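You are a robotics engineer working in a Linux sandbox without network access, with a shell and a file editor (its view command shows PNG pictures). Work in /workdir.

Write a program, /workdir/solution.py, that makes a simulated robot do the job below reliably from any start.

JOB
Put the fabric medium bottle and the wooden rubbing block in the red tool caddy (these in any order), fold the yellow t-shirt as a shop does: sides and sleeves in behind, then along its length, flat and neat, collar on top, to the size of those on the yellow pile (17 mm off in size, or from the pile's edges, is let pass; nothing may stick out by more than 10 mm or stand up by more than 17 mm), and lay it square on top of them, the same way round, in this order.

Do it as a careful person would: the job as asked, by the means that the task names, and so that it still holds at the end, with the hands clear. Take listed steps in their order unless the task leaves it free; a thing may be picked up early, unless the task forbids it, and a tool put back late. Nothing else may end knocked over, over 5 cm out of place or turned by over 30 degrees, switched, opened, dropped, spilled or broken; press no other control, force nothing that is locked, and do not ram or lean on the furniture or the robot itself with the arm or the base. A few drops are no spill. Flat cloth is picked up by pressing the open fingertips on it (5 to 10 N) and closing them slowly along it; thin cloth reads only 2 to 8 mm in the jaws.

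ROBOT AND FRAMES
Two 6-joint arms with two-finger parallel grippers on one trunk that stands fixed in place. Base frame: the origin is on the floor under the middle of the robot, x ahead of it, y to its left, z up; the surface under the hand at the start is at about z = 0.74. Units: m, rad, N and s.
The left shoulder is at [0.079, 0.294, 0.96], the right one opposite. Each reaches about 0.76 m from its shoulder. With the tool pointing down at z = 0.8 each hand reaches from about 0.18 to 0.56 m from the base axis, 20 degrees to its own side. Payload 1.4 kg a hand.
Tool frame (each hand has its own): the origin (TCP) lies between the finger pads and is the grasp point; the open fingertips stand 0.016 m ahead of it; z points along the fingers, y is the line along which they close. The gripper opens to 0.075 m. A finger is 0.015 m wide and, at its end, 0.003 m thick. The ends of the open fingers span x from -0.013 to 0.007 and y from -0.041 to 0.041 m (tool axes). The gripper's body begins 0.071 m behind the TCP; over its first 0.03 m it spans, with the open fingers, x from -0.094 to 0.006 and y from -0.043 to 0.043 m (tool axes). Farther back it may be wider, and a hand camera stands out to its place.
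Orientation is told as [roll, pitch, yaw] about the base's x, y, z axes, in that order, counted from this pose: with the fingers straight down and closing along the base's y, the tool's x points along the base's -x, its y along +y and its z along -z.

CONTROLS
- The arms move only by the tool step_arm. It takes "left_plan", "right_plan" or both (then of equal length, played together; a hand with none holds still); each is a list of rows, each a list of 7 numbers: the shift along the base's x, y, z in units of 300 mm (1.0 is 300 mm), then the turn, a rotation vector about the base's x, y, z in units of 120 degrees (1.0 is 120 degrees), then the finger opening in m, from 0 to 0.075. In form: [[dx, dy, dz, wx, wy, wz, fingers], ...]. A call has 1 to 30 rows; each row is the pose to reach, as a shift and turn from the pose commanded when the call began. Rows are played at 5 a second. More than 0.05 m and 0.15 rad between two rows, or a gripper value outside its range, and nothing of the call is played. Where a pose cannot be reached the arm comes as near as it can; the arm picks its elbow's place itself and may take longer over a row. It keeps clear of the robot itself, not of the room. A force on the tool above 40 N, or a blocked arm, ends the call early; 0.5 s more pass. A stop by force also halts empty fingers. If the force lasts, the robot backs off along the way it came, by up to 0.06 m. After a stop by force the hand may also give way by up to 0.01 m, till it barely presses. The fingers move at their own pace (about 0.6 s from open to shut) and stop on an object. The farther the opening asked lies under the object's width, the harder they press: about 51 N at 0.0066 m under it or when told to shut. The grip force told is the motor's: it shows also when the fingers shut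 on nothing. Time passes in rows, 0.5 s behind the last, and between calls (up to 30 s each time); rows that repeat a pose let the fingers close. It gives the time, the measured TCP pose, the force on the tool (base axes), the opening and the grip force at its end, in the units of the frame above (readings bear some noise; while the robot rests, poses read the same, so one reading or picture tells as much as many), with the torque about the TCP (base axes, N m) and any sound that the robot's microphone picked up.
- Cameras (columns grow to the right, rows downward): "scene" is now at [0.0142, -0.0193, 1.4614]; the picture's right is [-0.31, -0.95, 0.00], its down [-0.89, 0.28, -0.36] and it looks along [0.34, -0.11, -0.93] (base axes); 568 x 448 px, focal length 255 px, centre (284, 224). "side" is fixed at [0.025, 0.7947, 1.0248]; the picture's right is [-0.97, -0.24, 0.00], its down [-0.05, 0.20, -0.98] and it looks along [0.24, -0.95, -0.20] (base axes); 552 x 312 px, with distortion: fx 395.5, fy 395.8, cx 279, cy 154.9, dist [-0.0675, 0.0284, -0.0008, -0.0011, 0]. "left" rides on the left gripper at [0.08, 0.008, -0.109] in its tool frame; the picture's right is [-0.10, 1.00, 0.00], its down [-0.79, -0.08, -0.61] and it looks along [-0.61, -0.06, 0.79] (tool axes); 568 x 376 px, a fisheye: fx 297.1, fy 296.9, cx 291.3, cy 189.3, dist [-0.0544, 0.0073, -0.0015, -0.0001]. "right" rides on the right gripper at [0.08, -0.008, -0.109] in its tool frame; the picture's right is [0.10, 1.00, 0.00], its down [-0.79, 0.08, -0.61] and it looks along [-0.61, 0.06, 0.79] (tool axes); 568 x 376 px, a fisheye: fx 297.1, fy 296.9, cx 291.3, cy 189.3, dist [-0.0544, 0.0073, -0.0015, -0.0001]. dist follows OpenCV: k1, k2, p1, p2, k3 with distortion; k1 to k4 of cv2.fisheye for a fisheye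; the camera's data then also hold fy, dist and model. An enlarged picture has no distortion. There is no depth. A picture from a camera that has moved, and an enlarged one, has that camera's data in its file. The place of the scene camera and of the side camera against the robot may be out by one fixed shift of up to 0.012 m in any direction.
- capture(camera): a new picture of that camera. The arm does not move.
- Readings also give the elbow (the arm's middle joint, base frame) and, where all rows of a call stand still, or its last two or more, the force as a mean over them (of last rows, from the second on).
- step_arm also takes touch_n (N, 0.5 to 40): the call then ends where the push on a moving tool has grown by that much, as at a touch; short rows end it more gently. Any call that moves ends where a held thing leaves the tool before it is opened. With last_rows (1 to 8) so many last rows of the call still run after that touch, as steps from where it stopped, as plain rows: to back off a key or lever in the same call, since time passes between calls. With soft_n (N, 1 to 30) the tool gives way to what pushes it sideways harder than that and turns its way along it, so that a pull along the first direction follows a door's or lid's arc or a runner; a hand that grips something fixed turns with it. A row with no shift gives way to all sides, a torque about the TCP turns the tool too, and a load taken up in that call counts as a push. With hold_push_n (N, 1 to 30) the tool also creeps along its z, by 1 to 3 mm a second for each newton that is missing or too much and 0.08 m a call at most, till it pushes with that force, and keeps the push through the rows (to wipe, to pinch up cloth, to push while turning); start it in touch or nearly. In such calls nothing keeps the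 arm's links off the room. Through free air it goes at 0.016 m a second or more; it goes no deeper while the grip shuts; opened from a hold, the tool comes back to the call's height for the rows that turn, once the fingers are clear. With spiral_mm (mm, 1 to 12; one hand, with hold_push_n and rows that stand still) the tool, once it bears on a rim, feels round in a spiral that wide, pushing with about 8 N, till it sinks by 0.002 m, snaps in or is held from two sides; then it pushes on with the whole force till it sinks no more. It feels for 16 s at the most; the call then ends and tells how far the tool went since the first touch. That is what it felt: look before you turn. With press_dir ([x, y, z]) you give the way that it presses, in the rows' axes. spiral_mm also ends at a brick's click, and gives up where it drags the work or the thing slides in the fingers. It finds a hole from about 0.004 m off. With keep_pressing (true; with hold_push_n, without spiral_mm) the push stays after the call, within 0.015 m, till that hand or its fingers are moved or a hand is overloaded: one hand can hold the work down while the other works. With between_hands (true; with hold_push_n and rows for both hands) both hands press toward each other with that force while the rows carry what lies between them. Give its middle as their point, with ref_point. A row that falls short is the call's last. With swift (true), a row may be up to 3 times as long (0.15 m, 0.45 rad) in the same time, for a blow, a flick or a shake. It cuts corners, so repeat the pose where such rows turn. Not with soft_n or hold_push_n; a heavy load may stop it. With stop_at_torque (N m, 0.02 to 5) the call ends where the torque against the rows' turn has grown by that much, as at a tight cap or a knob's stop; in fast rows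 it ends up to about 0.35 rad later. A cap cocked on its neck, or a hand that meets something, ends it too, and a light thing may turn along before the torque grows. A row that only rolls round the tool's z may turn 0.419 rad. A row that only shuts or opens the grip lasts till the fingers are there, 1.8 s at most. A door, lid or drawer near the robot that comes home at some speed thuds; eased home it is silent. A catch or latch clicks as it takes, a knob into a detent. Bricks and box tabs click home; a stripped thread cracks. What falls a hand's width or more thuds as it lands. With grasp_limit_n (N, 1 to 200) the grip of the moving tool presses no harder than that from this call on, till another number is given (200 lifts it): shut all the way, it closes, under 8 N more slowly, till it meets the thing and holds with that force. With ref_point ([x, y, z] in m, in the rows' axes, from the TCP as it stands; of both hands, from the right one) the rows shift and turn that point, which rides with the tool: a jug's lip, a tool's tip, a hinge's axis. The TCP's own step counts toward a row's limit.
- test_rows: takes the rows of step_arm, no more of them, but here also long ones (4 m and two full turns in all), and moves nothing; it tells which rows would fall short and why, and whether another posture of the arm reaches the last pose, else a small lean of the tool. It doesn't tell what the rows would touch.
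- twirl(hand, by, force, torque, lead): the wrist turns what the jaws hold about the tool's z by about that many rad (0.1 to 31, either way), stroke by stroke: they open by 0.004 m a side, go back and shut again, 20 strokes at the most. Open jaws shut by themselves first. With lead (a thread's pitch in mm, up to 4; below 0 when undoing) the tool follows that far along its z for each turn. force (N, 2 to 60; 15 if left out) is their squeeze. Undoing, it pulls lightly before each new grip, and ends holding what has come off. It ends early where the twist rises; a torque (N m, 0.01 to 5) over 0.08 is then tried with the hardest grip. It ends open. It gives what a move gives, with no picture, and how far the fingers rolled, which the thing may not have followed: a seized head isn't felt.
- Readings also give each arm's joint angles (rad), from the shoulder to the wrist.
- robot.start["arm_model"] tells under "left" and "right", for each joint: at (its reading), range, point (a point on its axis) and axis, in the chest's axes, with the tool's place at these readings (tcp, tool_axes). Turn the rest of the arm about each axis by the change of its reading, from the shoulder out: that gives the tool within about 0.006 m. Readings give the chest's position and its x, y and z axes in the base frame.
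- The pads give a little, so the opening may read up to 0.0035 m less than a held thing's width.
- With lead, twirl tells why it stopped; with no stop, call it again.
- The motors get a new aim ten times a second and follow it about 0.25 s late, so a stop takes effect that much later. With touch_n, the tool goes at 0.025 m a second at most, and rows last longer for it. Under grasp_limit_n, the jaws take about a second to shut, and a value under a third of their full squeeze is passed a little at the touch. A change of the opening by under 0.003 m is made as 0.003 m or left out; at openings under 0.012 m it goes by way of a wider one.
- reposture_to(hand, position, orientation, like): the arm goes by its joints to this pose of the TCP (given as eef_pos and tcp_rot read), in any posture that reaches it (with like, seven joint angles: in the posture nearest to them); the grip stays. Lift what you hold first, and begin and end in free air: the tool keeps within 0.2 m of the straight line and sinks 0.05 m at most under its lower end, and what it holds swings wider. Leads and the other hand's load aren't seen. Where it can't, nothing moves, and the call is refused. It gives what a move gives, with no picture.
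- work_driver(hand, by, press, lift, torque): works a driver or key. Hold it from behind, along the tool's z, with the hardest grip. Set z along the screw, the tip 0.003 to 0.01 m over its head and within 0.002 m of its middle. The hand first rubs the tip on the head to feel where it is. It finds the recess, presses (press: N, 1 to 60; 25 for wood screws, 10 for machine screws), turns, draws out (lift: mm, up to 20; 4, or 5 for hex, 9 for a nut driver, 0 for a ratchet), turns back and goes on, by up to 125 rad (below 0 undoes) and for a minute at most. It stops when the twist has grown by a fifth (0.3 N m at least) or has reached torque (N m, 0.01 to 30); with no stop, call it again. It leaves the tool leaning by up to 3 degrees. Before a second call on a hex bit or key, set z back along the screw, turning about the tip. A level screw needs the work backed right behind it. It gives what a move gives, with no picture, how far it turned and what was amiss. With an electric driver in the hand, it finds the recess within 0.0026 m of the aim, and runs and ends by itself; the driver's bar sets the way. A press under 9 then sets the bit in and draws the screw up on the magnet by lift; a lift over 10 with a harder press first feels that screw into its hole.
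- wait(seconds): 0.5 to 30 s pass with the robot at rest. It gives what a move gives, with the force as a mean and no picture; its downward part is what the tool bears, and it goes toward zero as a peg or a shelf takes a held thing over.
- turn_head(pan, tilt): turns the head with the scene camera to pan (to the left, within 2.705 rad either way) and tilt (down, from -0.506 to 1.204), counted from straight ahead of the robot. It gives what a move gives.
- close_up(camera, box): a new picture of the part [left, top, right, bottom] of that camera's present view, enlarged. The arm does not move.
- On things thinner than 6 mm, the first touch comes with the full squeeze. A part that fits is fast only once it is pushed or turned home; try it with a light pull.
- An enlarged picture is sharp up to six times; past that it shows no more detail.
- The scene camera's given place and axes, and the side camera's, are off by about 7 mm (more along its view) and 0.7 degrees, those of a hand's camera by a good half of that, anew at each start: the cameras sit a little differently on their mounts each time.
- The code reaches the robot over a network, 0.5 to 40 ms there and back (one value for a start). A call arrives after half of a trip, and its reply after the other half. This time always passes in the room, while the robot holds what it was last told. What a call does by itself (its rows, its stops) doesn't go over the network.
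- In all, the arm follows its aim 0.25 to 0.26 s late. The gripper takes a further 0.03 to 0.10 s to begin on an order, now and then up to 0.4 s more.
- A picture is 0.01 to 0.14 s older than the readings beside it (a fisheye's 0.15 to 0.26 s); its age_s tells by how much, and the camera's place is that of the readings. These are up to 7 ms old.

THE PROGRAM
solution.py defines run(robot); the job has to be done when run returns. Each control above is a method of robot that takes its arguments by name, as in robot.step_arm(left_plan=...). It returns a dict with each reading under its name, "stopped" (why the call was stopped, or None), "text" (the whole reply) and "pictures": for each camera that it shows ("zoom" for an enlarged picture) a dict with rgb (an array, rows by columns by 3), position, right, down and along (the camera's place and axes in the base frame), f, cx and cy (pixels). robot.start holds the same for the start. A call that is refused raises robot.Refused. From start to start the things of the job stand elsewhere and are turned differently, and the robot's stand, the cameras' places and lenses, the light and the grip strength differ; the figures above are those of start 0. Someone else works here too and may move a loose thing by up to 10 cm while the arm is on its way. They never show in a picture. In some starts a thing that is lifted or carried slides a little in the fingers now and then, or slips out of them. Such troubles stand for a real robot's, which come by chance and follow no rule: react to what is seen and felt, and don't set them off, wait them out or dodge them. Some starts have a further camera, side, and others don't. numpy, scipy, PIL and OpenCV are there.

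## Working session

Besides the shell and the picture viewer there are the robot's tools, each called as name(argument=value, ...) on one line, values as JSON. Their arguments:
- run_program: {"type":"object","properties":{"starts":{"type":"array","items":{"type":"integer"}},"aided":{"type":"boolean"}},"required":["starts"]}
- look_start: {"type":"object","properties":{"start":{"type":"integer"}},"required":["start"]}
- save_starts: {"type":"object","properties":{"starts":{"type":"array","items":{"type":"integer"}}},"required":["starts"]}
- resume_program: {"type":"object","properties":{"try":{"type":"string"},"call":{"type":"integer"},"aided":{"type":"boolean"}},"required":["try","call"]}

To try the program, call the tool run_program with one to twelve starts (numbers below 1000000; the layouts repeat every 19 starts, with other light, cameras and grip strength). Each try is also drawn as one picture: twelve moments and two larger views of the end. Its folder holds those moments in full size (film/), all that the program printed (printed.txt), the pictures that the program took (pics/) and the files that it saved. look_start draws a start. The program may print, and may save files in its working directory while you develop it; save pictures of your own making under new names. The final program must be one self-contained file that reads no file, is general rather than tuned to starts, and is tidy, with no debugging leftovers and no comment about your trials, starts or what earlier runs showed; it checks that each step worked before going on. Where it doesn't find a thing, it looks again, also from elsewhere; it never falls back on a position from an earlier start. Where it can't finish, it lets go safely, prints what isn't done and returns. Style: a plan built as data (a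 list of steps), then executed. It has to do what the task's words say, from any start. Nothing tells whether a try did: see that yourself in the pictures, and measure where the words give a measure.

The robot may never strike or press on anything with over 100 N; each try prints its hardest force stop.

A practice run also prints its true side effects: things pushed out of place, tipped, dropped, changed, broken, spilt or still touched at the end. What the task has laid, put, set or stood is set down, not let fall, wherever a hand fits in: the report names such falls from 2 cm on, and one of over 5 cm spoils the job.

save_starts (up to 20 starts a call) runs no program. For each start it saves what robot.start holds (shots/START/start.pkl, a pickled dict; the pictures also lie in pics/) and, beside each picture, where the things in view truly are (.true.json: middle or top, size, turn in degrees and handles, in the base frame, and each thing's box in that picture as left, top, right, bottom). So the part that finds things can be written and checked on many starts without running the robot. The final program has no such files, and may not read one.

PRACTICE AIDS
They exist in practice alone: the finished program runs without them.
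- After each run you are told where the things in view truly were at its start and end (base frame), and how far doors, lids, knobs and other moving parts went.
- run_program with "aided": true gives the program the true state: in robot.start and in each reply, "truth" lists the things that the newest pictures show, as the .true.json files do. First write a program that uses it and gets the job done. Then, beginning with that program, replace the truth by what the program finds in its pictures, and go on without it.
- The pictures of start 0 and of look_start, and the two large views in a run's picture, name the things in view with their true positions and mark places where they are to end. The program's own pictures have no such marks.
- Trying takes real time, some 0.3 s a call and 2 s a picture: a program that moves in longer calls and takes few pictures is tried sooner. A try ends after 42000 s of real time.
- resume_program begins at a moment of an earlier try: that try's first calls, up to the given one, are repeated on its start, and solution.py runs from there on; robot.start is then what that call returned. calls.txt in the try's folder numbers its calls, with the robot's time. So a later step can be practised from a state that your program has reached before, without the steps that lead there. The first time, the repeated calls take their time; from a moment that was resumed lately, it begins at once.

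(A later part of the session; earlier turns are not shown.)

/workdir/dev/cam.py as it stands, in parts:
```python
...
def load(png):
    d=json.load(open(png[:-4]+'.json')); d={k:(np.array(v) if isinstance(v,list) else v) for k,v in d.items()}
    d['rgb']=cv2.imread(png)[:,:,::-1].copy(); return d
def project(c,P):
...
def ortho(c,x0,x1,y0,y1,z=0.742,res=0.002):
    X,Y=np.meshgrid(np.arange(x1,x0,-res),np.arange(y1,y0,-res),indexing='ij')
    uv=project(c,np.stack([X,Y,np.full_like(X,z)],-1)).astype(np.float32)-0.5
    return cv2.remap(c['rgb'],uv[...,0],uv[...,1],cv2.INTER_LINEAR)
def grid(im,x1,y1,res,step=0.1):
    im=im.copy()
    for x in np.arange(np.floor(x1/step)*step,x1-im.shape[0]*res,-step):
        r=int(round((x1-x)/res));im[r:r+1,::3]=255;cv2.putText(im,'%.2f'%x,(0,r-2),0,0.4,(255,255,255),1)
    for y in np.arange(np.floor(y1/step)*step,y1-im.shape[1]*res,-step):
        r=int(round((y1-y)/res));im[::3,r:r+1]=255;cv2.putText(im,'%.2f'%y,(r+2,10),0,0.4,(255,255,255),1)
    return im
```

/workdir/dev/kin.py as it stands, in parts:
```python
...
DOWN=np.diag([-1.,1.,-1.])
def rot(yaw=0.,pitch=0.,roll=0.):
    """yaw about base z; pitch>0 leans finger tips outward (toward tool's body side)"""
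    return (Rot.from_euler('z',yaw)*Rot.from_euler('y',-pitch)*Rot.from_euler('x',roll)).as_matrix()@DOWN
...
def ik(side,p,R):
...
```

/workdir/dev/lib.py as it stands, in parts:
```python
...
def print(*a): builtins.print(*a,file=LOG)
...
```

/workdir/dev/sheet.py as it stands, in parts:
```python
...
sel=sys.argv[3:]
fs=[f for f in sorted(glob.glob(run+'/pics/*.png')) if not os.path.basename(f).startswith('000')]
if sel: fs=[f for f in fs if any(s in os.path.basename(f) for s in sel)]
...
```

View /workdir/dev/t.png

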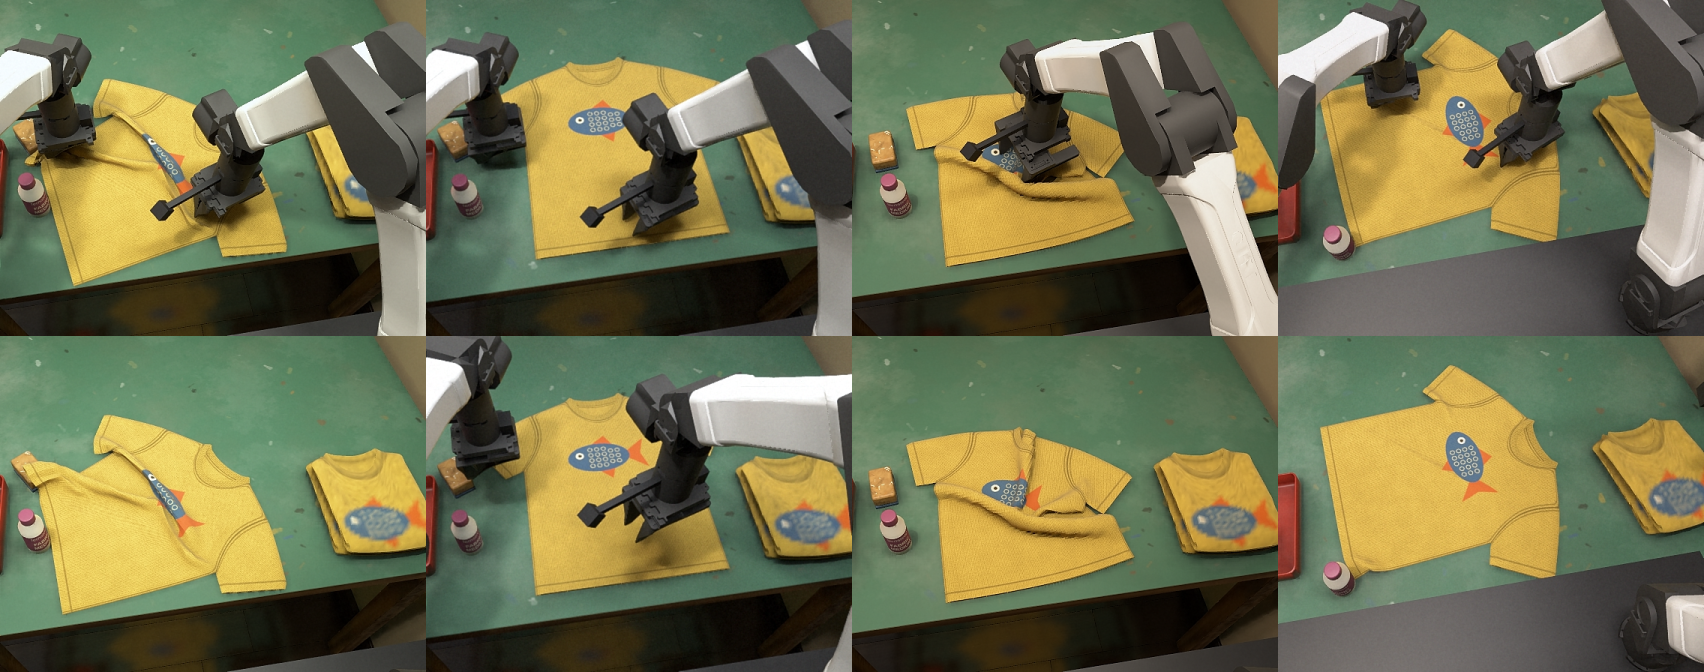

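```bash
cd /workdir; python3 -c "
import sys,glob;sys.path.insert(0,'dev')
from cam import *
c=load('runs/005_start4/pics/004_zoom.png')
o=ortho(c,0.30,0.85,-0.62,0.16,res=0.0005)
hsv=cv2.cvtColor(o,cv2.COLOR_RGB2HSV)
m=((hsv[...,0]<35)|(hsv[...,0]>90))&(hsv[...,1]>60)&(hsv[...,2]>60)
n,l,st,_=cv2.connectedComponentsWithStats(m.astype(np.uint8))
k=1+np.argmax(st[1:,4])
ct=max(cv2.findContours((l==k).astype(np.uint8),0,1)[0],key=len)
P=cv2.approxPolyDP(ct,3,True)[:,0]
P=np.c_[0.85-P[:,1]*0.0005,0.16-P[:,0]*0.0005]
h=P[np.argsort(P[:,0])[:2]]; h=h[np.argsort(-h[:,1])]
print(h)
v=(h[0]-h[1]);w=np.linalg.norm(v);v/=w;u=np.array([v[1],-v[0]])
print(w);print(np.round((P-h.mean(0))@np.array([u,v]).T*1000))
c=load('runs/005_start4/pics/005_zoom.png')
o2=ortho(c,0.30,0.85,-0.62,-0.3,z=0.78,res=0.0005)
cv2.imwrite('dev/t.png',cv2.resize(np.hstack([grid(o,0.85,0.16,0.0005,0.05)[:,:1250],grid(o2,0.85,-0.3,0.0005,0.05)]),None,fx=0.8,fy=0.8,interpolation=cv2.INTER_AREA)[:,:,::-1])"
```

```text
[[ 0.353   0.04  ]
 [ 0.3545 -0.2965]]
0.33650334322261943
[[ 351.  264.]
 [ 345.  266.]
 [ 255.  208.]
 [ 256.  201.]
 [ 267.  175.]
 [ 265.  172.]
 [  -0.  168.]
 [  -0. -168.]
 [ 262. -170.]
 [ 265. -172.]
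 [ 253. -201.]
 [ 252. -206.]
 [ 342. -263.]
 [ 347. -262.]
 [ 354. -256.]
 [ 411. -158.]
 [ 446.  -73.]
 [ 461.  -55.]
 [ 452.  -41.]
 [ 446.   -8.]
 [ 448.   28.]
 [ 453.   43.]
 [ 462.   56.]
 [ 451.   67.]
 [ 418.  149.]
 [ 403.  180.]
 [ 362.  252.]]
```

View /workdir/dev/t.png

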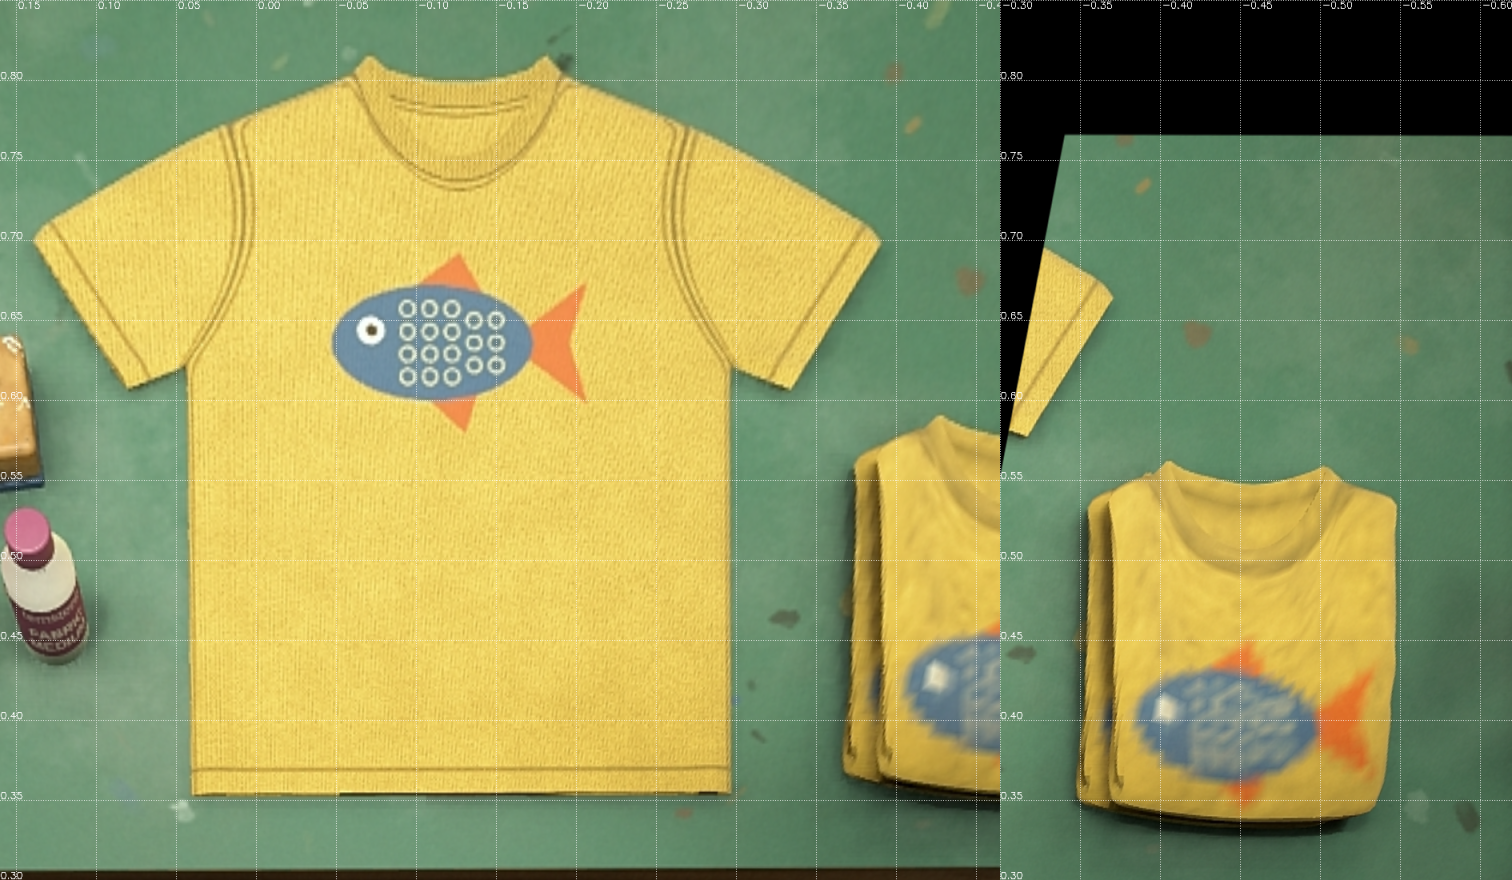

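```bash
cd /workdir
cat > dev/lib.py <<'E'
import numpy as np, time, os, re, builtins
from scipy.spatial.transform import Rotation as Rot
from kin import ik, rot, DOWN
from cam import project
np.set_printoptions(precision=4,suppress=True,linewidth=150)
D=np.radians
SIDES=('left','right')
LOG=open('log.txt','a',buffering=1)
def print(*a): builtins.print(*a,file=LOG)
START=int(re.findall(r'start(\d+)',os.getcwd())[0]) if 'start' in os.getcwd() else -1
TIP=np.array([-0.003,0,0.016])
class Bot:
    """poses are (fingertip point, rotation, opening)"""
    def __init__(s,robot):
        s.r=robot; s.last=robot.start
        s.cmd={h:s.pose(h) for h in SIDES}
        s.w={h:min(0.075,s.last[h+'_width']) for h in SIDES}
        s.t0=time.time(); s.T={}; s.note(robot.start)
    def note(s,r):
        for t in r.get('truth') or []:
            n=t['name']
            if 'folded' in n: n='pile' if t['centre'][2]>0.76 else 'pile0'
            s.T[n]=t
    def pose(s,h):
        R=Rot.from_euler('xyz',s.last[h+'_tcp_rot']).as_matrix()@DOWN
        return np.array(s.last[h+'_eef_pos'])+R@TIP,R
    def rows(s,h,path):
        p0,R0=s.cmd[h]
        return [list((p-R@TIP-p0+R0@TIP)/0.3)+list(Rot.from_matrix(R@R0.T).as_rotvec()/D(120))+[float(w)] for p,R,w in path]
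    def say(s,tag,hs=SIDES):
        l=s.last
        for h in hs:
            p,R=s.pose(h)
            print(f"{tag} t={l['clock']} rt={time.time()-s.t0:.0f} {h[0]} p={p} e={np.round((p-s.cmd[h][0])*1000).astype(int)} re={np.round(np.degrees(Rot.from_matrix(R@s.cmd[h][1].T).as_rotvec()),1)} F={l[h+'_wrist_force']} w={l[h+'_width']} g={l[h+'_gripper_force']}")
    def play(s,paths,tag='',**kw):
        n=len(next(iter(paths.values())))
        k=-(-n//30); size=-(-n//k)
        for i in range(0,n,size):
            part={h:p[i:i+size] for h,p in paths.items()}
            s.last=s.r.step_arm(**{h+'_plan':s.rows(h,p) for h,p in part.items()},**kw)
            extra=[t for t in s.last['text'].split('\n') if not t.startswith(('clock','left_','right_','chest','head')) and 'joints allow' not in t]
            why=' '.join(extra)
            m=re.search(r'row (\d+)',why)
            for h,p in part.items():
                j=int(m.group(1))-1 if m else len(p)-1
                j=min(j,len(p)-1)
                a=p[j-1] if j else s.cmd[h]; q=p[j]
                s.w[h]=q[2]
                if 'measured one' in why: s.cmd[h]=s.pose(h)
                elif "row's line" in why:
                    d=p[-1][0]-s.cmd[h][0]
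                    f=(s.pose(h)[0]-a[0])@d/max(d@d,1e-12)
                    s.cmd[h]=(a[0]+f*d,q[1])
                else: s.cmd[h]=(np.array(q[0]),q[1])
            s.say(tag,paths)
            if extra: print('   ',extra)
            if 'hold_push_n' in kw:
                for h in paths: s.cmd[h][0][2]=s.pose(h)[0][2]-0.006
            if m: return False
        return True
    def sync(s,hs=SIDES):
        for h in hs: s.cmd[h]=s.pose(h)
    def line(s,ways,speed=0.04,turn=0.12,nmin=1):
        cur={h:(s.cmd[h][0],s.cmd[h][1],s.w[h]) for h in ways}
        out={h:[] for h in ways}
        for k in range(len(next(iter(ways.values())))):
            nxt={}
            n=nmin
            for h in ways:
                w=tuple(ways[h][k])+(None,)*3
                nxt[h]=(np.array(w[0],float) if w[0] is not None else cur[h][0], w[1] if w[1] is not None else cur[h][1], w[2] if w[2] is not None else cur[h][2])
                n=max(n,int(np.ceil(np.linalg.norm(nxt[h][0]-cur[h][0])/speed-1e-9)),int(np.ceil(Rot.from_matrix(nxt[h][1]@cur[h][1].T).magnitude()/turn-1e-9)))
            for h in ways:
                rv=Rot.from_matrix(nxt[h][1]@cur[h][1].T).as_rotvec()
                for i in range(1,n+1):
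                    f=i/n
                    out[h].append((cur[h][0]+f*(nxt[h][0]-cur[h][0]),Rot.from_rotvec(rv*f).as_matrix()@cur[h][1],nxt[h][2]))
            cur=nxt
        return out
    def go(s,tag='',speed=0.045,turn=0.14,nmin=1,kw={},**ways):
        ways={h:(w if isinstance(w,list) else [w]) for h,w in ways.items()}
        paths=s.line(ways,speed,turn,nmin)
        for h,p in paths.items():
            bad=[i for i,q in enumerate(p) if not ok(h,q[0],q[1],0.0,0.0)]
            if bad: print('  IK BAD',tag,h,bad,len(p))
        return s.play(paths,tag,**kw)
    def fix(s,goal,n=1,tol=0.002):
        """goal {h:(p,R)}: correct measured pose"""
        for _ in range(n):
            e={h:goal[h][0]-s.pose(h)[0] for h in goal}
            if max(np.linalg.norm(v) for v in e.values())<tol: break
            s.go('fix',**{h:(s.cmd[h][0]+e[h],goal[h][1]@s.pose(h)[1].T@s.cmd[h][1]) for h in goal})
    def cap(s,c):
        r=s.r.capture(camera=c); s.note(r); return r['pictures'][c]
    def shirt(s): return s.T['yellow t-shirt']
def ok(h,p,R,slack=0.012,marg=0.05):
    q,s,m=ik(h,np.asarray(p)-R@TIP,R); return s>slack and m>marg
def lean(yaw,az=0.,tilt=0.):
    return Rot.from_rotvec(np.array([np.sin(az),-np.cos(az),0])*tilt).as_matrix()@rot(yaw)
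def base_az(h,p): return np.arctan2(p[1]-(0.3 if h=='left' else -0.3),p[0]-0.06)
def reach(h,p,yaw,tmin=0):
    az=base_az(h,p)
    for t in range(tmin,70,1):
        R=lean(yaw,az,D(t))
        if ok(h,p,R): return R
    print('UNREACHABLE',h,p,yaw); return lean(yaw,az,D(30))
PARK=dict(left=([0.38,0.42,1.12],rot(D(15),D(60)),None),right=([0.42,-0.36,1.22],rot(D(-10),D(78)),None))
def look(b,box,z=0.76):
    uv=project(b.scene,[[x,y,z] for x in box[:2] for y in box[2:]])
    r=b.r.close_up(camera='scene',box=[int(v) for v in list(np.maximum(uv.min(0),0))+list(np.minimum(uv.max(0),[568,448]))])
    b.note(r); t=b.shirt(); print('SHIRT',{k:t[k] for k in('centre','own_corners','neck','top_z','lies_open')}); return r['pictures']['zoom']
def rz(a): return np.array([[np.cos(a),-np.sin(a)],[np.sin(a),np.cos(a)]])
def RZ(a): return Rot.from_euler('z',a).as_matrix()
def P3(p,z): return np.array([p[0],p[1],z])
def begin(b):
    b.go('park',**PARK)
    b.r.turn_head(pan=-0.15,tilt=1.0)
    b.scene=b.cap('scene')
def clear_things(b):
    T=b.T
    cad=np.array(T['red tool caddy']['centre'])
    h='left'
    for name,dst,zg in (('fabric medium bottle',cad[:2]+[-0.05,0.025],0.778),('wooden rubbing block',cad[:2]+[0.035,0.0],0.746)):
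        p=P3(T[name]['centre'],zg); blk='block' in name
        yaw=D(T[name]['yaw']+90) if blk else base_az(h,p)*0.7
        yd=0 if blk else D(-10)
        q=P3(dst,zg+0.004); up=np.array([0,0,0.075])
        for t in range(0,45):
            R=rot(yaw,D(t)); Rd=rot(yd,D(t))
            if all(ok(h,a+u,r) for a,r in((p,R),(q,Rd)) for u in(0,up*1.3)): break
        c=lambda R:R@np.array([-0.003,0,0.016])*[1,1,0]
        p=p+c(R); q=q+c(Rd)
        b.go('over',left=[(p+up*1.3,R,0.075 if not blk else 0.062)])
        b.go('in',left=(p+[0,0,0.003],R),speed=0.03)
        b.go('grip',left=(None,None,0.0),kw=dict(grasp_limit_n=25))
        b.go('carry',left=[(p+up,R),(q+up,Rd),(q+[0,0,0.015],Rd)],speed=0.03)
        b.go('set',left=(q-[0,0,0.012],Rd),speed=0.006,kw=dict(touch_n=5))
        b.go('open',left=[(None,None,0.056)])
        b.go('up',left=[(q+up*1.3,Rd)])
    b.go('lim',left=(None,None,0.0),kw=dict(grasp_limit_n=200))
DN=dict(press_dir=[0,0,-1])
def frame(b):
    t=b.shirt(); c=np.array(t['own_corners'])[:,:2]; n=np.array(t['neck'][:2])
    o=(c[0]+c[1])/2; u=(n-o)/np.linalg.norm(n-o)
    return o,u,np.array([-u[1],u[0]])
def away(b,hs,up=0.06):
    b.go('away',**{h:[(b.cmd[h][0]+[0,0,up],reach(h,b.cmd[h][0]+[0,0,up],yaw_of(b.cmd[h][1])) if not ok(h,b.cmd[h][0]+[0,0,up],b.cmd[h][1]) else None),PARK[h]] for h in hs})
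    b.sync(hs)
def yaw_of(R): return np.arctan2(-R[0,1],R[1,1])
def spin(b,pts,C1,ang=-90,N=22,push=5):
    o,u,v=frame(b); C0=o+0.225*u
    y0=dict(left=D(0),right=D(20))
    def pose(h,f,z):
        a=D(ang)*f
        C=np.array([C0[0]+(C1[0]-C0[0])*f**2,C0[1]+(C1[1]-C0[1])*min(1,2*f)])
        p=P3(C+rz(a)@((pts[h][0]-0.225)*u+pts[h][1]*v),z)
        return p,reach(h,p,y0[h]+a),0.0
    b.go('hover',**{h:[pose(h,0,0.86),pose(h,0,0.753)] for h in SIDES})
    b.go('press',nmin=7,kw=dict(hold_push_n=push,**DN),left=(None,),right=(None,))
    b.play({h:[pose(h,f,b.cmd[h][0][2]) for f in (1-np.cos(np.linspace(0,np.pi,N+1)[1:]))/4+np.linspace(0,1,N+1)[1:]/2] for h in SIDES},'spin',hold_push_n=push,**DN)
    away(b,SIDES)
def pinch(b,goal,w=0.03,push=6,rows=1,zc=0.742):
    b.go('hover',**{h:[(P3(p,zc+0.09),R if ok(h,P3(p,zc+0.09),R) else reach(h,P3(p,zc+0.09),yaw_of(R)),w),(P3(p,zc+0.012),R,w)] for h,(p,R) in goal.items()})
    b.fix({h:(P3(p,zc+0.009),R) for h,(p,R) in goal.items()},2)
    b.go('press',nmin=6,kw=dict(hold_push_n=push,**DN),**{h:(None,) for h in goal})
    b.go('close',kw=dict(hold_push_n=push,**DN),**{h:[(None,None,w*(1-(i+1)/rows)) for i in range(rows)] for h in goal})
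def side_fold(b,A,B,A1,B1,out,H=0.2,w=0.03,rows=1,taut=0.008,roll=(0,30,30,0),back=0.19,zend=0.008,speed=0.025,snap=False):
    """A: left hand's point, B: right hand's; A1,B1 where they end; out: unit vector toward flap"""
    pts=dict(left=(A,A1),right=(B,B1))
    d0=(B-A)/np.linalg.norm(B-A); d1=(B1-A1)/np.linalg.norm(B1-A1)
    y0=np.arctan2(d0[1],d0[0]); y1=np.arctan2(d1[1],d1[0])
    ways={}; goal={}
    for h,(p,q) in pts.items():
        t=d1*taut/2*(1 if h=='right' else -1)
        top=q-out*back+t
        W=[(P3(p,0.742),y0,0),(P3(p+t+(top-p)*0.1,0.742+0.035),y0,roll[0]),(P3(top,0.742+H),y1,roll[1]),(P3(q+t-out*0.05,0.742+0.052),y1,roll[2]),(P3(q+t,0.742+zend),y1,roll[3])]
        for pt in sorted(range(-35,36),key=abs):
            Rs=[Rot.from_rotvec(np.r_[d1,0]*D(r)).as_matrix()@rot(y,D(pt)) for _,y,r in W]
            if all(ok(h,a[0],R) for a,R in zip(W,Rs)): break
        else: print('NO PITCH',h)
        print('pitch',h,pt)
        goal[h]=(p,Rs[0]); ways[h]=[(a[0],R) for a,R in zip(W,Rs)][1:]
    pinch(b,goal,w,rows=rows)
    if snap:
        b.go('lift',speed=speed,**{h:w_[:2] for h,w_ in ways.items()})
        b.cap('scene'); b.cap('side')
        b.go('lay',speed=speed,**{h:w_[2:] for h,w_ in ways.items()})
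    else: b.go('fold',speed=speed,**ways)
    b.go('open',**{h:(b.cmd[h][0]+P3(out*0.008,0),None,0.022) for h in SIDES})
    b.go('off',**{h:(b.cmd[h][0]+P3(out*0.008,0.03),) for h in SIDES})
    away(b,SIDES,0.04)
E
cat > solution.py <<'E'
import sys; sys.path.insert(0,'/workdir/dev')
from lib import *
from lib import print
P0=dict(left=(0.10,0.09),right=(0.32,-0.09))
P1=dict(left=(0.08,0.10),right=(0.33,-0.11))
P2=dict(left=(0.12,0.08),right=(0.31,-0.08))
EXP={4:dict(pts=P0,rows=1),23:dict(pts=P1,rows=3),2:dict(pts=P0,rows=1),21:dict(pts=P2,rows=3),0:dict(pts=P0,rows=1),10:dict(pts=P1,rows=3)}
def run(robot):
    b=Bot(robot); e=EXP[START]
    begin(b); clear_things(b)
    sh=b.shirt(); x0,yc=sh['own_corners'][0][0],sh['centre'][1]
    box=[x0-0.06,x0+0.5,yc-0.35,yc+0.35]
    spin(b,e['pts'],np.array([max(x0+0.17,0.43),yc+0.035]))
    look(b,box)
    o,u,v=frame(b)
    hw=0.094
    A=o+0.014*u-hw*v; B=o+0.408*u-hw*v
    xe=max(x0+0.005,0.29); ym=(A[1]+B[1])/2
    side_fold(b,A,B,np.array([xe,ym+0.197]),np.array([xe,ym-0.197]),np.array([-1.,0]),rows=e['rows'],roll=(0,-30,-20,0),snap=True)
    look(b,box)
    t=b.shirt(); c=np.array(t['own_corners'])[:,:2]; n=np.array(t['neck'][:2])
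    d=n-c[0]; u=rz(np.arctan2(0.167,0.434))@d/np.linalg.norm(d); v=np.array([-u[1],u[0]]); o=c[0]-0.167*v
    A=o+0.014*u+hw*v; B=o+0.408*u+hw*v
    side_fold(b,A,B,A-v*0.008,B-v*0.008,v,H=0.175,back=0.165,rows=e['rows'],roll=(0,0,0,0),snap=True)
    look(b,box)
E
python3 - <<'E'
import numpy as np
from scipy.spatial.transform import Rotation as Rot
print(Rot.from_rotvec(np.array([0,-1,0])*np.radians(-30)).apply([0,0,-1]))
E
```

```text
[-0.5        0.        -0.8660254]
```

```bash
cd /workdir; sed -i 's/roll=(0,-30,-20,0)/roll=(0,30,20,0)/' solution.py; cat > dev/mock.py <<'E'
import pickle,json,glob,numpy as np,sys,os
from scipy.spatial.transform import Rotation as Rot
sys.path.insert(0,'/workdir/dev')
from kin import ik,DOWN
class Mock:
    class Refused(Exception): pass
    def __init__(s,i):
        s.start=pickle.load(open(f'/workdir/shots/{i%19}/start.pkl','rb'))
        T={}
        for f in glob.glob(f'/workdir/shots/{i%19}/pics/*.true.json'):
            for t in json.load(open(f))['things']: T[t['name']]=t
        s.start['truth']=list(T.values()); s.st=dict(s.start); s.st.pop('truth'); s.t=0
    def step_arm(s,left_plan=None,right_plan=None,**kw):
        for h,pl in(('left',left_plan),('right',right_plan)):
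            if pl is None: continue
            assert 1<=len(pl)<=30
            p0=np.array(s.st[h+'_eef_pos']);r0=Rot.from_euler('xyz',s.st[h+'_tcp_rot']);pp,rp=p0,r0
            for i,r in enumerate(pl):
                p=p0+np.array(r[:3])*0.3;R=Rot.from_rotvec(np.array(r[3:6])*np.radians(120))*r0
                if np.linalg.norm(p-pp)>0.05 or (R*rp.inv()).magnitude()>0.15: print('ROW TOO LONG',h,i,np.linalg.norm(p-pp),(R*rp.inv()).magnitude())
                q,sl,m=ik(h,p,R.as_matrix()@DOWN)
                if sl<0.002 or m<0.01: print('UNREACH',s.t,h,i,np.round(p,3),np.round(q,2),round(sl,3))
                pp,rp=p,R
            if 'hold_push_n' in kw or 'touch_n' in kw: p[2]=max(p[2],0.757) if 'touch_n' in kw else 0.757
            s.st[h+'_eef_pos']=list(p);s.st[h+'_tcp_rot']=list(R.as_euler('xyz'));s.st[h+'_width']=max(r[6],0.004);n=len(pl)
        s.t+=n*0.2+0.5; s.st['clock']=round(s.t,1); s.st['text']='clock'
        return dict(s.st)
    def turn_head(s,**k): return dict(s.st)
    def capture(s,camera): return dict(s.st)
    def close_up(s,camera,box): return dict(s.st,pictures=dict(zoom=None))
E
cat > dev/dry.py <<'E'
import os,sys
os.makedirs('/tmp/dry',exist_ok=True);os.chdir('/tmp/dry');open('log.txt','w')
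sys.path[:0]=['/workdir/dev','/workdir']
import lib,mock,solution,numpy as np
sp=lib.spin
def spin(b,pts,C1,**k):
    sp(b,pts,C1,**k)
    f=lambda u,v:[C1[0]+v,C1[1]-(u-0.225),0.742]
    b.T['yellow t-shirt']=dict(b.shirt(),own_corners=[f(0,.167),f(0,-.167),f(.346,-.252),f(.346,.252)],neck=f(.434,0))
solution.spin=spin
sf=lib.side_fold
def side_fold(b,A,B,A1,B1,*a,**k):
    sf(b,A,B,A1,B1,*a,**k); t=b.shirt(); d=np.r_[A1-A-[0.012,0],0]
    b.T['yellow t-shirt']=dict(t,own_corners=(np.array(t['own_corners'])+d).tolist(),neck=(np.array(t['neck'])+d).tolist())
solution.side_fold=side_fold
for s in solution.EXP:
    solution.START=s; print('==',s); m=mock.Mock(s); solution.run(m); print(m.t)
os.system('grep -E "BAD|pitch|PITCH|UNREACH" log.txt | tr "\n" ";"')
E
python3 dev/dry.py
```

```text
pitch left 0;pitch right 0;pitch left 0;pitch right 0;pitch left 0;pitch right 0;pitch left 0;pitch right 0;pitch left 1;pitch right 0;pitch left 15;pitch right 0;pitch left 1;pitch right 0;pitch left 15;pitch right 0;pitch left 0;pitch right 0;pitch left 0;pitch right 0;pitch left 0;pitch right 0;pitch left 0;pitch right 0;== 4
71.00000000000004
== 23
71.80000000000003
== 2
71.80000000000003
== 21
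72.40000000000002
== 0
71.80000000000004
== 10
73.00000000000003
```

run_program(starts=[4,23,2,21,0,10], aided=true)

```text
start 4: the program ran to its end; ended at 85 s after 49 calls; force stops 0; side effects: none; picture: runs/007_start4/film.png
truly, at the start (base frame, m): fabric medium bottle middle [0.442, 0.109, 0.79], turned -67.0 degrees; tool caddy top [0.498, 0.245, 0.744], turned -90.0 degrees; wooden rubbing block middle [0.563, 0.14, 0.757], turned -83.0 degrees; yellow t-shirt middle [0.574, -0.14, 0.742], its own corners (two of the hem, then the upper outer ends) [[0.343, 0.027, 0.742], [0.343, -0.306, 0.742], [0.689, -0.392, 0.743], [0.689, 0.113, 0.743]], the middle of its top edge [0.777, -0.14, 0.742], 100% lying open; red tool caddy middle [0.498, 0.245, 0.76], turned -90.0 degrees
truly, at the end (base frame, m): fabric medium bottle middle [0.448, 0.273, 0.794], turned -54.0 degrees; tool caddy top [0.498, 0.248, 0.744], turned -89.0 degrees; wooden rubbing block middle [0.533, 0.248, 0.761], turned -88.0 degrees; yellow t-shirt middle [0.514, -0.069, 0.747], its own corners (two of the hem, then the upper outer ends) [[0.573, 0.182, 0.742], [0.387, 0.097, 0.741], [0.336, -0.152, 0.741], [0.756, -0.085, 0.741]], the middle of its top edge [0.562, -0.268, 0.742], 81% lying open; red tool caddy middle [0.498, 0.248, 0.76], turned -89.0 degrees

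start 23: the program ran to its end; ended at 96 s after 49 calls; force stops 0; side effects: none; picture: runs/007_start23/film.png
truly, at the start (base frame, m): fabric medium bottle middle [0.442, 0.109, 0.79], turned -67.0 degrees; tool caddy top [0.498, 0.245, 0.744], turned -90.0 degrees; wooden rubbing block middle [0.563, 0.14, 0.757], turned -83.0 degrees; yellow t-shirt middle [0.574, -0.14, 0.742], its own corners (two of the hem, then the upper outer ends) [[0.343, 0.027, 0.742], [0.343, -0.306, 0.742], [0.689, -0.392, 0.743], [0.689, 0.112, 0.743]], the middle of its top edge [0.777, -0.14, 0.742], 100% lying open; red tool caddy middle [0.498, 0.245, 0.76], turned -90.0 degrees
truly, at the end (base frame, m): fabric medium bottle middle [0.448, 0.273, 0.794], turned -54.0 degrees; tool caddy top [0.498, 0.248, 0.744], turned -89.0 degrees; wooden rubbing block middle [0.535, 0.248, 0.761], turned -88.0 degrees; yellow t-shirt middle [0.445, -0.082, 0.751], its own corners (two of the hem, then the upper outer ends) [[0.463, 0.117, 0.742], [0.421, 0.103, 0.742], [0.456, -0.217, 0.75], [0.613, -0.038, 0.742]], the middle of its top edge [0.476, -0.266, 0.743], 55% lying open; red tool caddy middle [0.498, 0.248, 0.76], turned -89.0 degrees

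start 2: the program ran to its end; ended at 92 s after 49 calls; force stops 0; side effects: none; picture: runs/007_start2/film.png
truly, at the start (base frame, m): fabric medium bottle middle [0.3, -0.044, 0.79], turned -109.0 degrees; tool caddy top [0.448, 0.095, 0.744], turned -90.0 degrees; wooden rubbing block middle [0.458, -0.025, 0.757], turned -112.0 degrees; yellow t-shirt middle [0.524, -0.29, 0.742], its own corners (two of the hem, then the upper outer ends) [[0.293, -0.123, 0.742], [0.293, -0.456, 0.742], [0.639, -0.542, 0.743], [0.639, -0.038, 0.743]], the middle of its top edge [0.727, -0.29, 0.742], 100% lying open; red tool caddy middle [0.448, 0.095, 0.76], turned -90.0 degrees
truly, at the end (base frame, m): fabric medium bottle middle [0.4, 0.123, 0.794], turned -81.0 degrees; tool caddy top [0.448, 0.095, 0.744], turned -90.0 degrees; wooden rubbing block middle [0.48, 0.094, 0.761], turned -90.0 degrees; yellow t-shirt middle [0.438, -0.237, 0.749], its own corners (two of the hem, then the upper outer ends) [[0.397, -0.013, 0.742], [0.344, -0.041, 0.741], [0.285, -0.329, 0.741], [0.483, -0.344, 0.741]], the middle of its top edge [0.526, -0.418, 0.742], 55% lying open; title plaque middle [0.568, 0.575, 0.767], turned -90.0 degrees

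start 21: the program ran to its end; ended at 96 s after 49 calls; force stops 0; side effects: none; picture: runs/007_start21/film.png
truly, at the start (base frame, m): fabric medium bottle middle [0.3, -0.044, 0.79], turned -109.0 degrees; tool caddy top [0.448, 0.095, 0.744], turned -90.0 degrees; wooden rubbing block middle [0.458, -0.025, 0.757], turned -112.0 degrees; yellow t-shirt middle [0.524, -0.29, 0.742], its own corners (two of the hem, then the upper outer ends) [[0.293, -0.123, 0.742], [0.293, -0.456, 0.742], [0.639, -0.542, 0.743], [0.639, -0.038, 0.743]], the middle of its top edge [0.727, -0.29, 0.742], 100% lying open; red tool caddy middle [0.448, 0.095, 0.76], turned -90.0 degrees
truly, at the end (base frame, m): fabric medium bottle middle [0.4, 0.12, 0.794], turned -80.0 degrees; tool caddy top [0.448, 0.095, 0.744], turned -90.0 degrees; wooden rubbing block middle [0.458, -0.03, 0.757], turned -112.0 degrees; yellow t-shirt middle [0.434, -0.249, 0.748], its own corners (two of the hem, then the upper outer ends) [[0.374, -0.089, 0.753], [0.299, -0.14, 0.745], [0.28, -0.451, 0.742], [0.627, -0.156, 0.742]], the middle of its top edge [0.54, -0.399, 0.742], 68% lying open; title plaque middle [0.568, 0.575, 0.767], turned -90.0 degrees

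start 0: the program ran to its end; ended at 92 s after 49 calls; force stops 0; side effects: none; picture: runs/007_start0/film.png
truly, at the start (base frame, m): fabric medium bottle middle [0.211, 0.114, 0.79], turned -95.0 degrees; tool caddy top [0.348, 0.245, 0.744], turned -90.0 degrees; wooden rubbing block middle [0.313, 0.108, 0.757], turned -74.0 degrees; yellow t-shirt middle [0.424, -0.14, 0.742], its own corners (two of the hem, then the upper outer ends) [[0.193, 0.027, 0.742], [0.193, -0.306, 0.742], [0.539, -0.392, 0.743], [0.539, 0.112, 0.743]], the middle of its top edge [0.627, -0.14, 0.742], 100% lying open; red tool caddy middle [0.348, 0.245, 0.76], turned -90.0 degrees
truly, at the end (base frame, m): fabric medium bottle middle [0.295, 0.274, 0.794], turned -70.0 degrees; tool caddy top [0.348, 0.245, 0.744], turned -90.0 degrees; wooden rubbing block middle [0.383, 0.246, 0.761], turned -90.0 degrees; yellow t-shirt middle [0.38, -0.168, 0.755], its own corners (two of the hem, then the upper outer ends) [[0.411, 0.078, 0.742], [0.257, -0.043, 0.742], [0.403, -0.307, 0.741], [0.386, -0.276, 0.775]], the middle of its top edge [0.369, -0.329, 0.742], 44% lying open; red tool caddy middle [0.348, 0.245, 0.76], turned -90.0 degrees

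start 10: the program ran to its end; ended at 93 s after 49 calls; force stops 0; side effects: none; picture: runs/007_start10/film.png
truly, at the start (base frame, m): fabric medium bottle middle [0.328, 0.014, 0.79], turned -85.0 degrees; tool caddy top [0.398, 0.195, 0.744], turned -90.0 degrees; wooden rubbing block middle [0.43, 0.013, 0.757], turned -71.0 degrees; yellow t-shirt middle [0.474, -0.19, 0.742], its own corners (two of the hem, then the upper outer ends) [[0.243, -0.023, 0.742], [0.243, -0.356, 0.742], [0.589, -0.442, 0.743], [0.589, 0.062, 0.743]], the middle of its top edge [0.677, -0.19, 0.742], 100% lying open; red tool caddy middle [0.398, 0.195, 0.76], turned -90.0 degrees; folded yellow t-shirt middle [0.368, -0.542, 0.771], turned -95.0 degrees; folded yellow t-shirt middle [0.378, -0.544, 0.75], turned -98.0 degrees
truly, at the end (base frame, m): fabric medium bottle middle [0.35, 0.224, 0.794], turned -62.0 degrees; tool caddy top [0.398, 0.195, 0.744], turned -90.0 degrees; wooden rubbing block middle [0.432, 0.198, 0.765], turned -65.0 degrees; yellow t-shirt middle [0.38, -0.164, 0.747], its own corners (two of the hem, then the upper outer ends) [[0.423, 0.066, 0.742], [0.342, 0.062, 0.741], [0.431, -0.273, 0.741], [0.33, -0.275, 0.746]], the middle of its top edge [0.373, -0.363, 0.742], 54% lying open; red tool caddy middle [0.398, 0.195, 0.76], turned -90.0 degrees
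```

```bash
cd /workdir; cat > dev/grid.py <<'E'
import sys,glob,cv2,numpy as np,os
# usage: grid.py RUN kinds [W] [starts]
run=sys.argv[1]; kinds=sys.argv[2].split(','); W=int(sys.argv[3]) if len(sys.argv)>3 else 330
ds=sorted(d for r in run.split(',') for d in glob.glob('/workdir/runs/%s_*'%r))
if len(sys.argv)>4: ds=[d for d in ds if d.split('start')[-1] in sys.argv[4].split(',')]
H=int(W*0.79);rows=[]
for d in ds:
    fs=[f for f in sorted(glob.glob(d+'/pics/*.png')) if not os.path.basename(f).startswith('000') and any(k in os.path.basename(f) for k in kinds)]
    ims=[]
    for f in fs:
        im=cv2.imread(f);k=min(W/im.shape[1],H/im.shape[0]);im=cv2.resize(im,None,fx=k,fy=k,interpolation=cv2.INTER_AREA)
        o=np.zeros((H,W,3),np.uint8);o[:im.shape[0],:im.shape[1]]=im[:H,:W]
        cv2.putText(o,os.path.basename(d)+' '+os.path.basename(f)[:-4],(3,12),0,0.4,(255,255,255),1);ims.append(o)
    rows.append(ims)
n=max(map(len,rows))
rows=[r+[np.zeros((H,W,3),np.uint8)]*(n-len(r)) for r in rows]
cv2.imwrite('/workdir/dev/t.png',np.vstack([np.hstack(r) for r in rows]) if n>=len(rows) or n*W>1100 else np.hstack([np.vstack(r) for r in rows]))
E
python3 dev/grid.py 007 zoom 300; sed -n '/^lim/,$p' runs/007_start10/log.txt | cut -c1-230
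```

```text
lim t=29.7 rt=111 l p=[0.4373 0.1949 0.8466] e=[ 1  0 -1] re=[ 0.  -0.1  0.4] F=[5.2, -1.6, -1.9] w=0.0 g=43.6
hover t=32.7 rt=126 l p=[ 0.3184 -0.0864  0.7587] e=[-5  3  6] re=[ 0.7  0.9 -0.6] F=[-0.2, -0.4, 2.8] w=0.0 g=44.1
hover t=32.7 rt=126 r p=[ 0.563  -0.2997  0.7512] e=[-10   0  -2] re=[-0.3  1.8 -1.1] F=[-12.2, -0.7, 2.0] w=0.0 g=40.0
press t=34.6 rt=175 l p=[ 0.3208 -0.0909  0.7451] e=[-2 -1 -8] re=[-0.2  0.3 -0.5] F=[-1.4, 1.0, 7.9] w=0.0 g=43.8
press t=34.6 rt=175 r p=[ 0.5684 -0.3002  0.7418] e=[ -4   0 -11] re=[-0.4  0.7 -1. ] F=[-7.3, -0.5, 7.9] w=0.0 g=40.5
spin t=39.6 rt=313 l p=[ 0.5225 -0.0033  0.7468] e=[-8  7  8] re=[1.5 1.3 1.2] F=[3.2, -2.4, 9.6] w=0.0 g=44.2
spin t=39.6 rt=313 r p=[ 0.3256 -0.2587  0.743 ] e=[6 1 7] re=[ 1.1 -0.9  0.1] F=[4.1, -4.0, 12.1] w=0.0 g=40.1
away t=43.4 rt=338 l p=[0.3821 0.4239 1.1233] e=[2 4 3] re=[ 1.9 -0.4  0.2] F=[0.9, -0.3, -3.8] w=0.0 g=44.2
away t=43.4 rt=338 r p=[ 0.414  -0.3638  1.2173] e=[-6 -4 -3] re=[ 1.6  1.7 -2.3] F=[-3.2, 0.5, -3.5] w=0.0 g=39.5
SHIRT {'centre': [0.429, -0.157, 0.742], 'own_corners': [[0.57, 0.089, 0.742], [0.24, 0.052, 0.742], [0.192, -0.301, 0.741], [0.689, -0.231, 0.741]], 'neck': [0.453, -0.356, 0.742], 'top_z': 0.747, 'lies_open': 1.0}
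pitch left 0
pitch right 0
hover t=47.2 rt=347 l p=[0.3063 0.0468 0.756 ] e=[-7  1  2] re=[1.9 1.6 1.9] F=[-0.1, 0.0, 2.6] w=0.03 g=0.0
hover t=47.2 rt=347 r p=[ 0.3519 -0.3418  0.7612] e=[-5  4  7] re=[-1.1  0.3  1.8] F=[0.4, 0.0, 1.7] w=0.03 g=0.0
fix t=47.9 rt=356 l p=[0.3135 0.0455 0.747 ] e=[-7  0 -2] re=[1.9 1.7 1.9] F=[3.7, -3.7, -2.5] w=0.03 g=0.0
fix t=47.9 rt=356 r p=[ 0.3615 -0.3467  0.7496] e=[-1  2  6] re=[-1.6 -0.9  2. ] F=[-3.9, 1.6, 2.3] w=0.03 g=0.1
fix t=48.6 rt=372 l p=[0.3154 0.0434 0.7492] e=[-4 -3 -4] re=[1.3 1.3 1.8] F=[3.5, -4.1, -2.9] w=0.03 g=0.0
fix t=48.6 rt=372 r p=[ 0.3622 -0.3469  0.7501] e=[4 1 5] re=[-2.  -2.   1.9] F=[-1.2, 2.0, 0.3] w=0.03 g=0.0
press t=50.4 rt=413 l p=[0.3153 0.0433 0.7436] e=[-4 -3 -9] re=[1.2 1.2 1.8] F=[-2.1, 2.2, 12.5] w=0.03 g=0.0
press t=50.4 rt=413 r p=[ 0.3608 -0.3452  0.7439] e=[ 2  3 -1] re=[-0.8 -1.6  1.6] F=[0.1, -0.6, 10.7] w=0.03 g=0.0
close t=52.3 rt=477 l p=[0.3161 0.0439 0.7436] e=[-4 -2  6] re=[1.4 1.  1.6] F=[-4.1, 2.8, 8.7] w=0.0021 g=56.7
close t=52.3 rt=477 r p=[ 0.3637 -0.344   0.7438] e=[5 4 6] re=[-0.6 -2.2  1.4] F=[2.3, -1.3, 7.9] w=0.0024 g=56.5
lift t=55.1 rt=553 l p=[0.475  0.0434 0.9392] e=[-5 -8 -3] re=[-1.1  1.8  1.9] F=[1.5, -1.6, -3.7] w=0.0021 g=57.2
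lift t=55.1 rt=553 r p=[ 0.478  -0.3478  0.9398] e=[-2  3 -2] re=[-1.9 -0.   1.2] F=[0.4, -0.9, -3.4] w=0.0021 g=57.0
lay t=58.1 rt=628 l p=[0.2929 0.0463 0.7531] e=[ 3 -5  3] re=[ 0.5 -1.1  1.4] F=[-3.1, 4.2, 1.2] w=0.0018 g=56.6
lay t=58.1 rt=628 r p=[ 0.3003 -0.346   0.754 ] e=[10  5  4] re=[-0.6 -3.3  1. ] F=[-2.5, 0.8, 1.0] w=0.0021 g=57.4
open t=58.8 rt=648 l p=[0.281  0.0485 0.7508] e=[-1 -3  1] re=[1.  0.8 0.9] F=[4.2, -4.1, -2.9] w=0.0219 g=0.1
open t=58.8 rt=648 r p=[ 0.2873 -0.3464  0.7523] e=[5 4 2] re=[-0.8 -1.6  1. ] F=[3.9, -0.5, -3.7] w=0.0222 g=0.2
off t=59.5 rt=664 l p=[0.2743 0.0459 0.7787] e=[ 0 -5 -1] re=[0.4 0.4 0.8] F=[0.9, -0.4, -2.6] w=0.0219 g=0.0
off t=59.5 rt=664 r p=[ 0.2835 -0.3479  0.7809] e=[10  3  1] re=[-1.4 -2.7  1. ] F=[0.0, 1.4, -2.6] w=0.0222 g=0.1
away t=63.4 rt=675 l p=[0.3744 0.4165 1.1176] e=[-6 -3 -2] re=[-1.2  1.7 -0.1] F=[-1.5, -1.8, -2.7] w=0.0219 g=0.1
away t=63.4 rt=675 r p=[ 0.4204 -0.3587  1.2175] e=[ 0  1 -2] re=[-0.1 -0.1  0.7] F=[-2.8, 1.4, -4.7] w=0.0222 g=0.2
SHIRT {'centre': [0.407, -0.165, 0.744], 'own_corners': [[0.546, 0.067, 0.742], [0.33, 0.063, 0.741], [0.429, -0.273, 0.741], [0.629, -0.28, 0.742]], 'neck': [0.375, -0.365, 0.742], 'top_z': 0.761, 'lies_open': 0.81}
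pitch left 0
pitch right 0
hover t=67.4 rt=686 l p=[0.4697 0.0546 0.7614] e=[-3  1  7] re=[-0.6  1.6  1.2] F=[-1.5, 0.8, 1.4] w=0.03 g=0.0
hover t=67.4 rt=686 r p=[ 0.4667 -0.339   0.762 ] e=[-2  1  8] re=[-1.4  0.4  1.6] F=[-0.5, -0.4, 2.5] w=0.0303 g=0.0
fix t=68.1 rt=694 l p=[0.4755 0.0518 0.751 ] e=[-1 -1  7] re=[-1.3  1.3  1.4] F=[-1.2, 1.0, 3.1] w=0.03 g=0.1
fix t=68.1 rt=694 r p=[ 0.4718 -0.3418  0.7496] e=[0 0 7] re=[-1.7 -0.5  1.6] F=[-0.3, -0.7, 1.8] w=0.0303 g=0.1
fix t=68.8 rt=712 l p=[0.476  0.052  0.7494] e=[ 3 -3  6] re=[-1.6  0.8  1.3] F=[-4.1, 3.1, 2.2] w=0.03 g=0.1
fix t=68.8 rt=712 r p=[ 0.4733 -0.3406  0.7506] e=[ 5 -1  6] re=[-1.8 -1.4  1.7] F=[-7.4, 1.5, 2.7] w=0.0303 g=0.2
press t=70.6 rt=756 l p=[0.4763 0.0546 0.7433] e=[3 0 0] re=[-0.7  0.3  1.3] F=[2.7, -2.6, 9.8] w=0.03 g=0.1
press t=70.6 rt=756 r p=[ 0.4714 -0.3387  0.7439] e=[ 3  1 -1] re=[-1.1 -0.9  1.5] F=[-3.7, -0.4, 10.8] w=0.03 g=0.1
close t=81.5 rt=1047 l p=[0.478  0.0549 0.7434] e=[5 0 6] re=[-0.3 -0.   1. ] F=[-3.5, 0.7, 8.7] w=0.0039 g=17.7
close t=81.5 rt=1047 r p=[ 0.4747 -0.3378  0.7439] e=[6 2 6] re=[-0.8 -1.7  1.2] F=[2.8, -2.9, 9.6] w=0.0036 g=19.3
lift t=84.3 rt=1114 l p=[0.3063 0.0555 0.9136] e=[ 6 -4 -3] re=[-1.6  0.   0.1] F=[5.0, -4.7, 0.2] w=0.0039 g=18.1
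lift t=84.3 rt=1114 r p=[ 0.3035 -0.3412  0.9172] e=[7 1 0] re=[-0.8 -1.7  0.3] F=[3.8, -0.2, 1.0] w=0.0036 g=18.0
lay t=86.9 rt=1198 l p=[0.4708 0.0554 0.7506] e=[ 6 -2  1] re=[-1.5 -0.3  1.5] F=[-8.0, 4.5, 1.1] w=0.0039 g=17.9
lay t=86.9 rt=1198 r p=[ 0.4615 -0.3404  0.7519] e=[0 4 2] re=[-0.5 -0.8  1.5] F=[-4.8, 2.0, 2.4] w=0.0036 g=18.9
open t=88.1 rt=1229 l p=[0.4756 0.0574 0.7492] e=[ 3  0 -1] re=[-0.9  0.5  1.2] F=[4.4, -3.4, 0.7] w=0.0219 g=0.0
open t=88.1 rt=1229 r p=[ 0.4729 -0.3419  0.7518] e=[4 2 2] re=[-0.7 -1.2  1.5] F=[-8.0, 0.8, 1.8] w=0.0216 g=0.0
off t=88.8 rt=1247 l p=[0.49   0.052  0.7805] e=[ 9 -6  1] re=[-2.  -1.2  1.2] F=[-9.4, 6.2, 1.2] w=0.0219 g=0.2
off t=88.8 rt=1247 r p=[ 0.4837 -0.3428  0.7774] e=[ 7  2 -3] re=[-0.8 -1.7  1.4] F=[1.4, -0.4, -3.5] w=0.0216 g=0.0
away t=92.6 rt=1258 l p=[0.3802 0.4219 1.1136] e=[ 0  2 -6] re=[ 0.2  0.1 -0.1] F=[0.0, -0.3, -2.8] w=0.0219 g=0.1
away t=92.6 rt=1258 r p=[ 0.4209 -0.3614  1.2138] e=[ 1 -1 -6] re=[ 0.2  0.  -0.6] F=[-1.0, 0.1, -2.1] w=0.0216 g=0.1
SHIRT {'centre': [0.38, -0.164, 0.747], 'own_corners': [[0.423, 0.066, 0.742], [0.342, 0.062, 0.741], [0.431, -0.273, 0.741], [0.33, -0.275, 0.746]], 'neck': [0.373, -0.363, 0.742], 'top_z': 0.762, 'lies_open': 0.54}
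```

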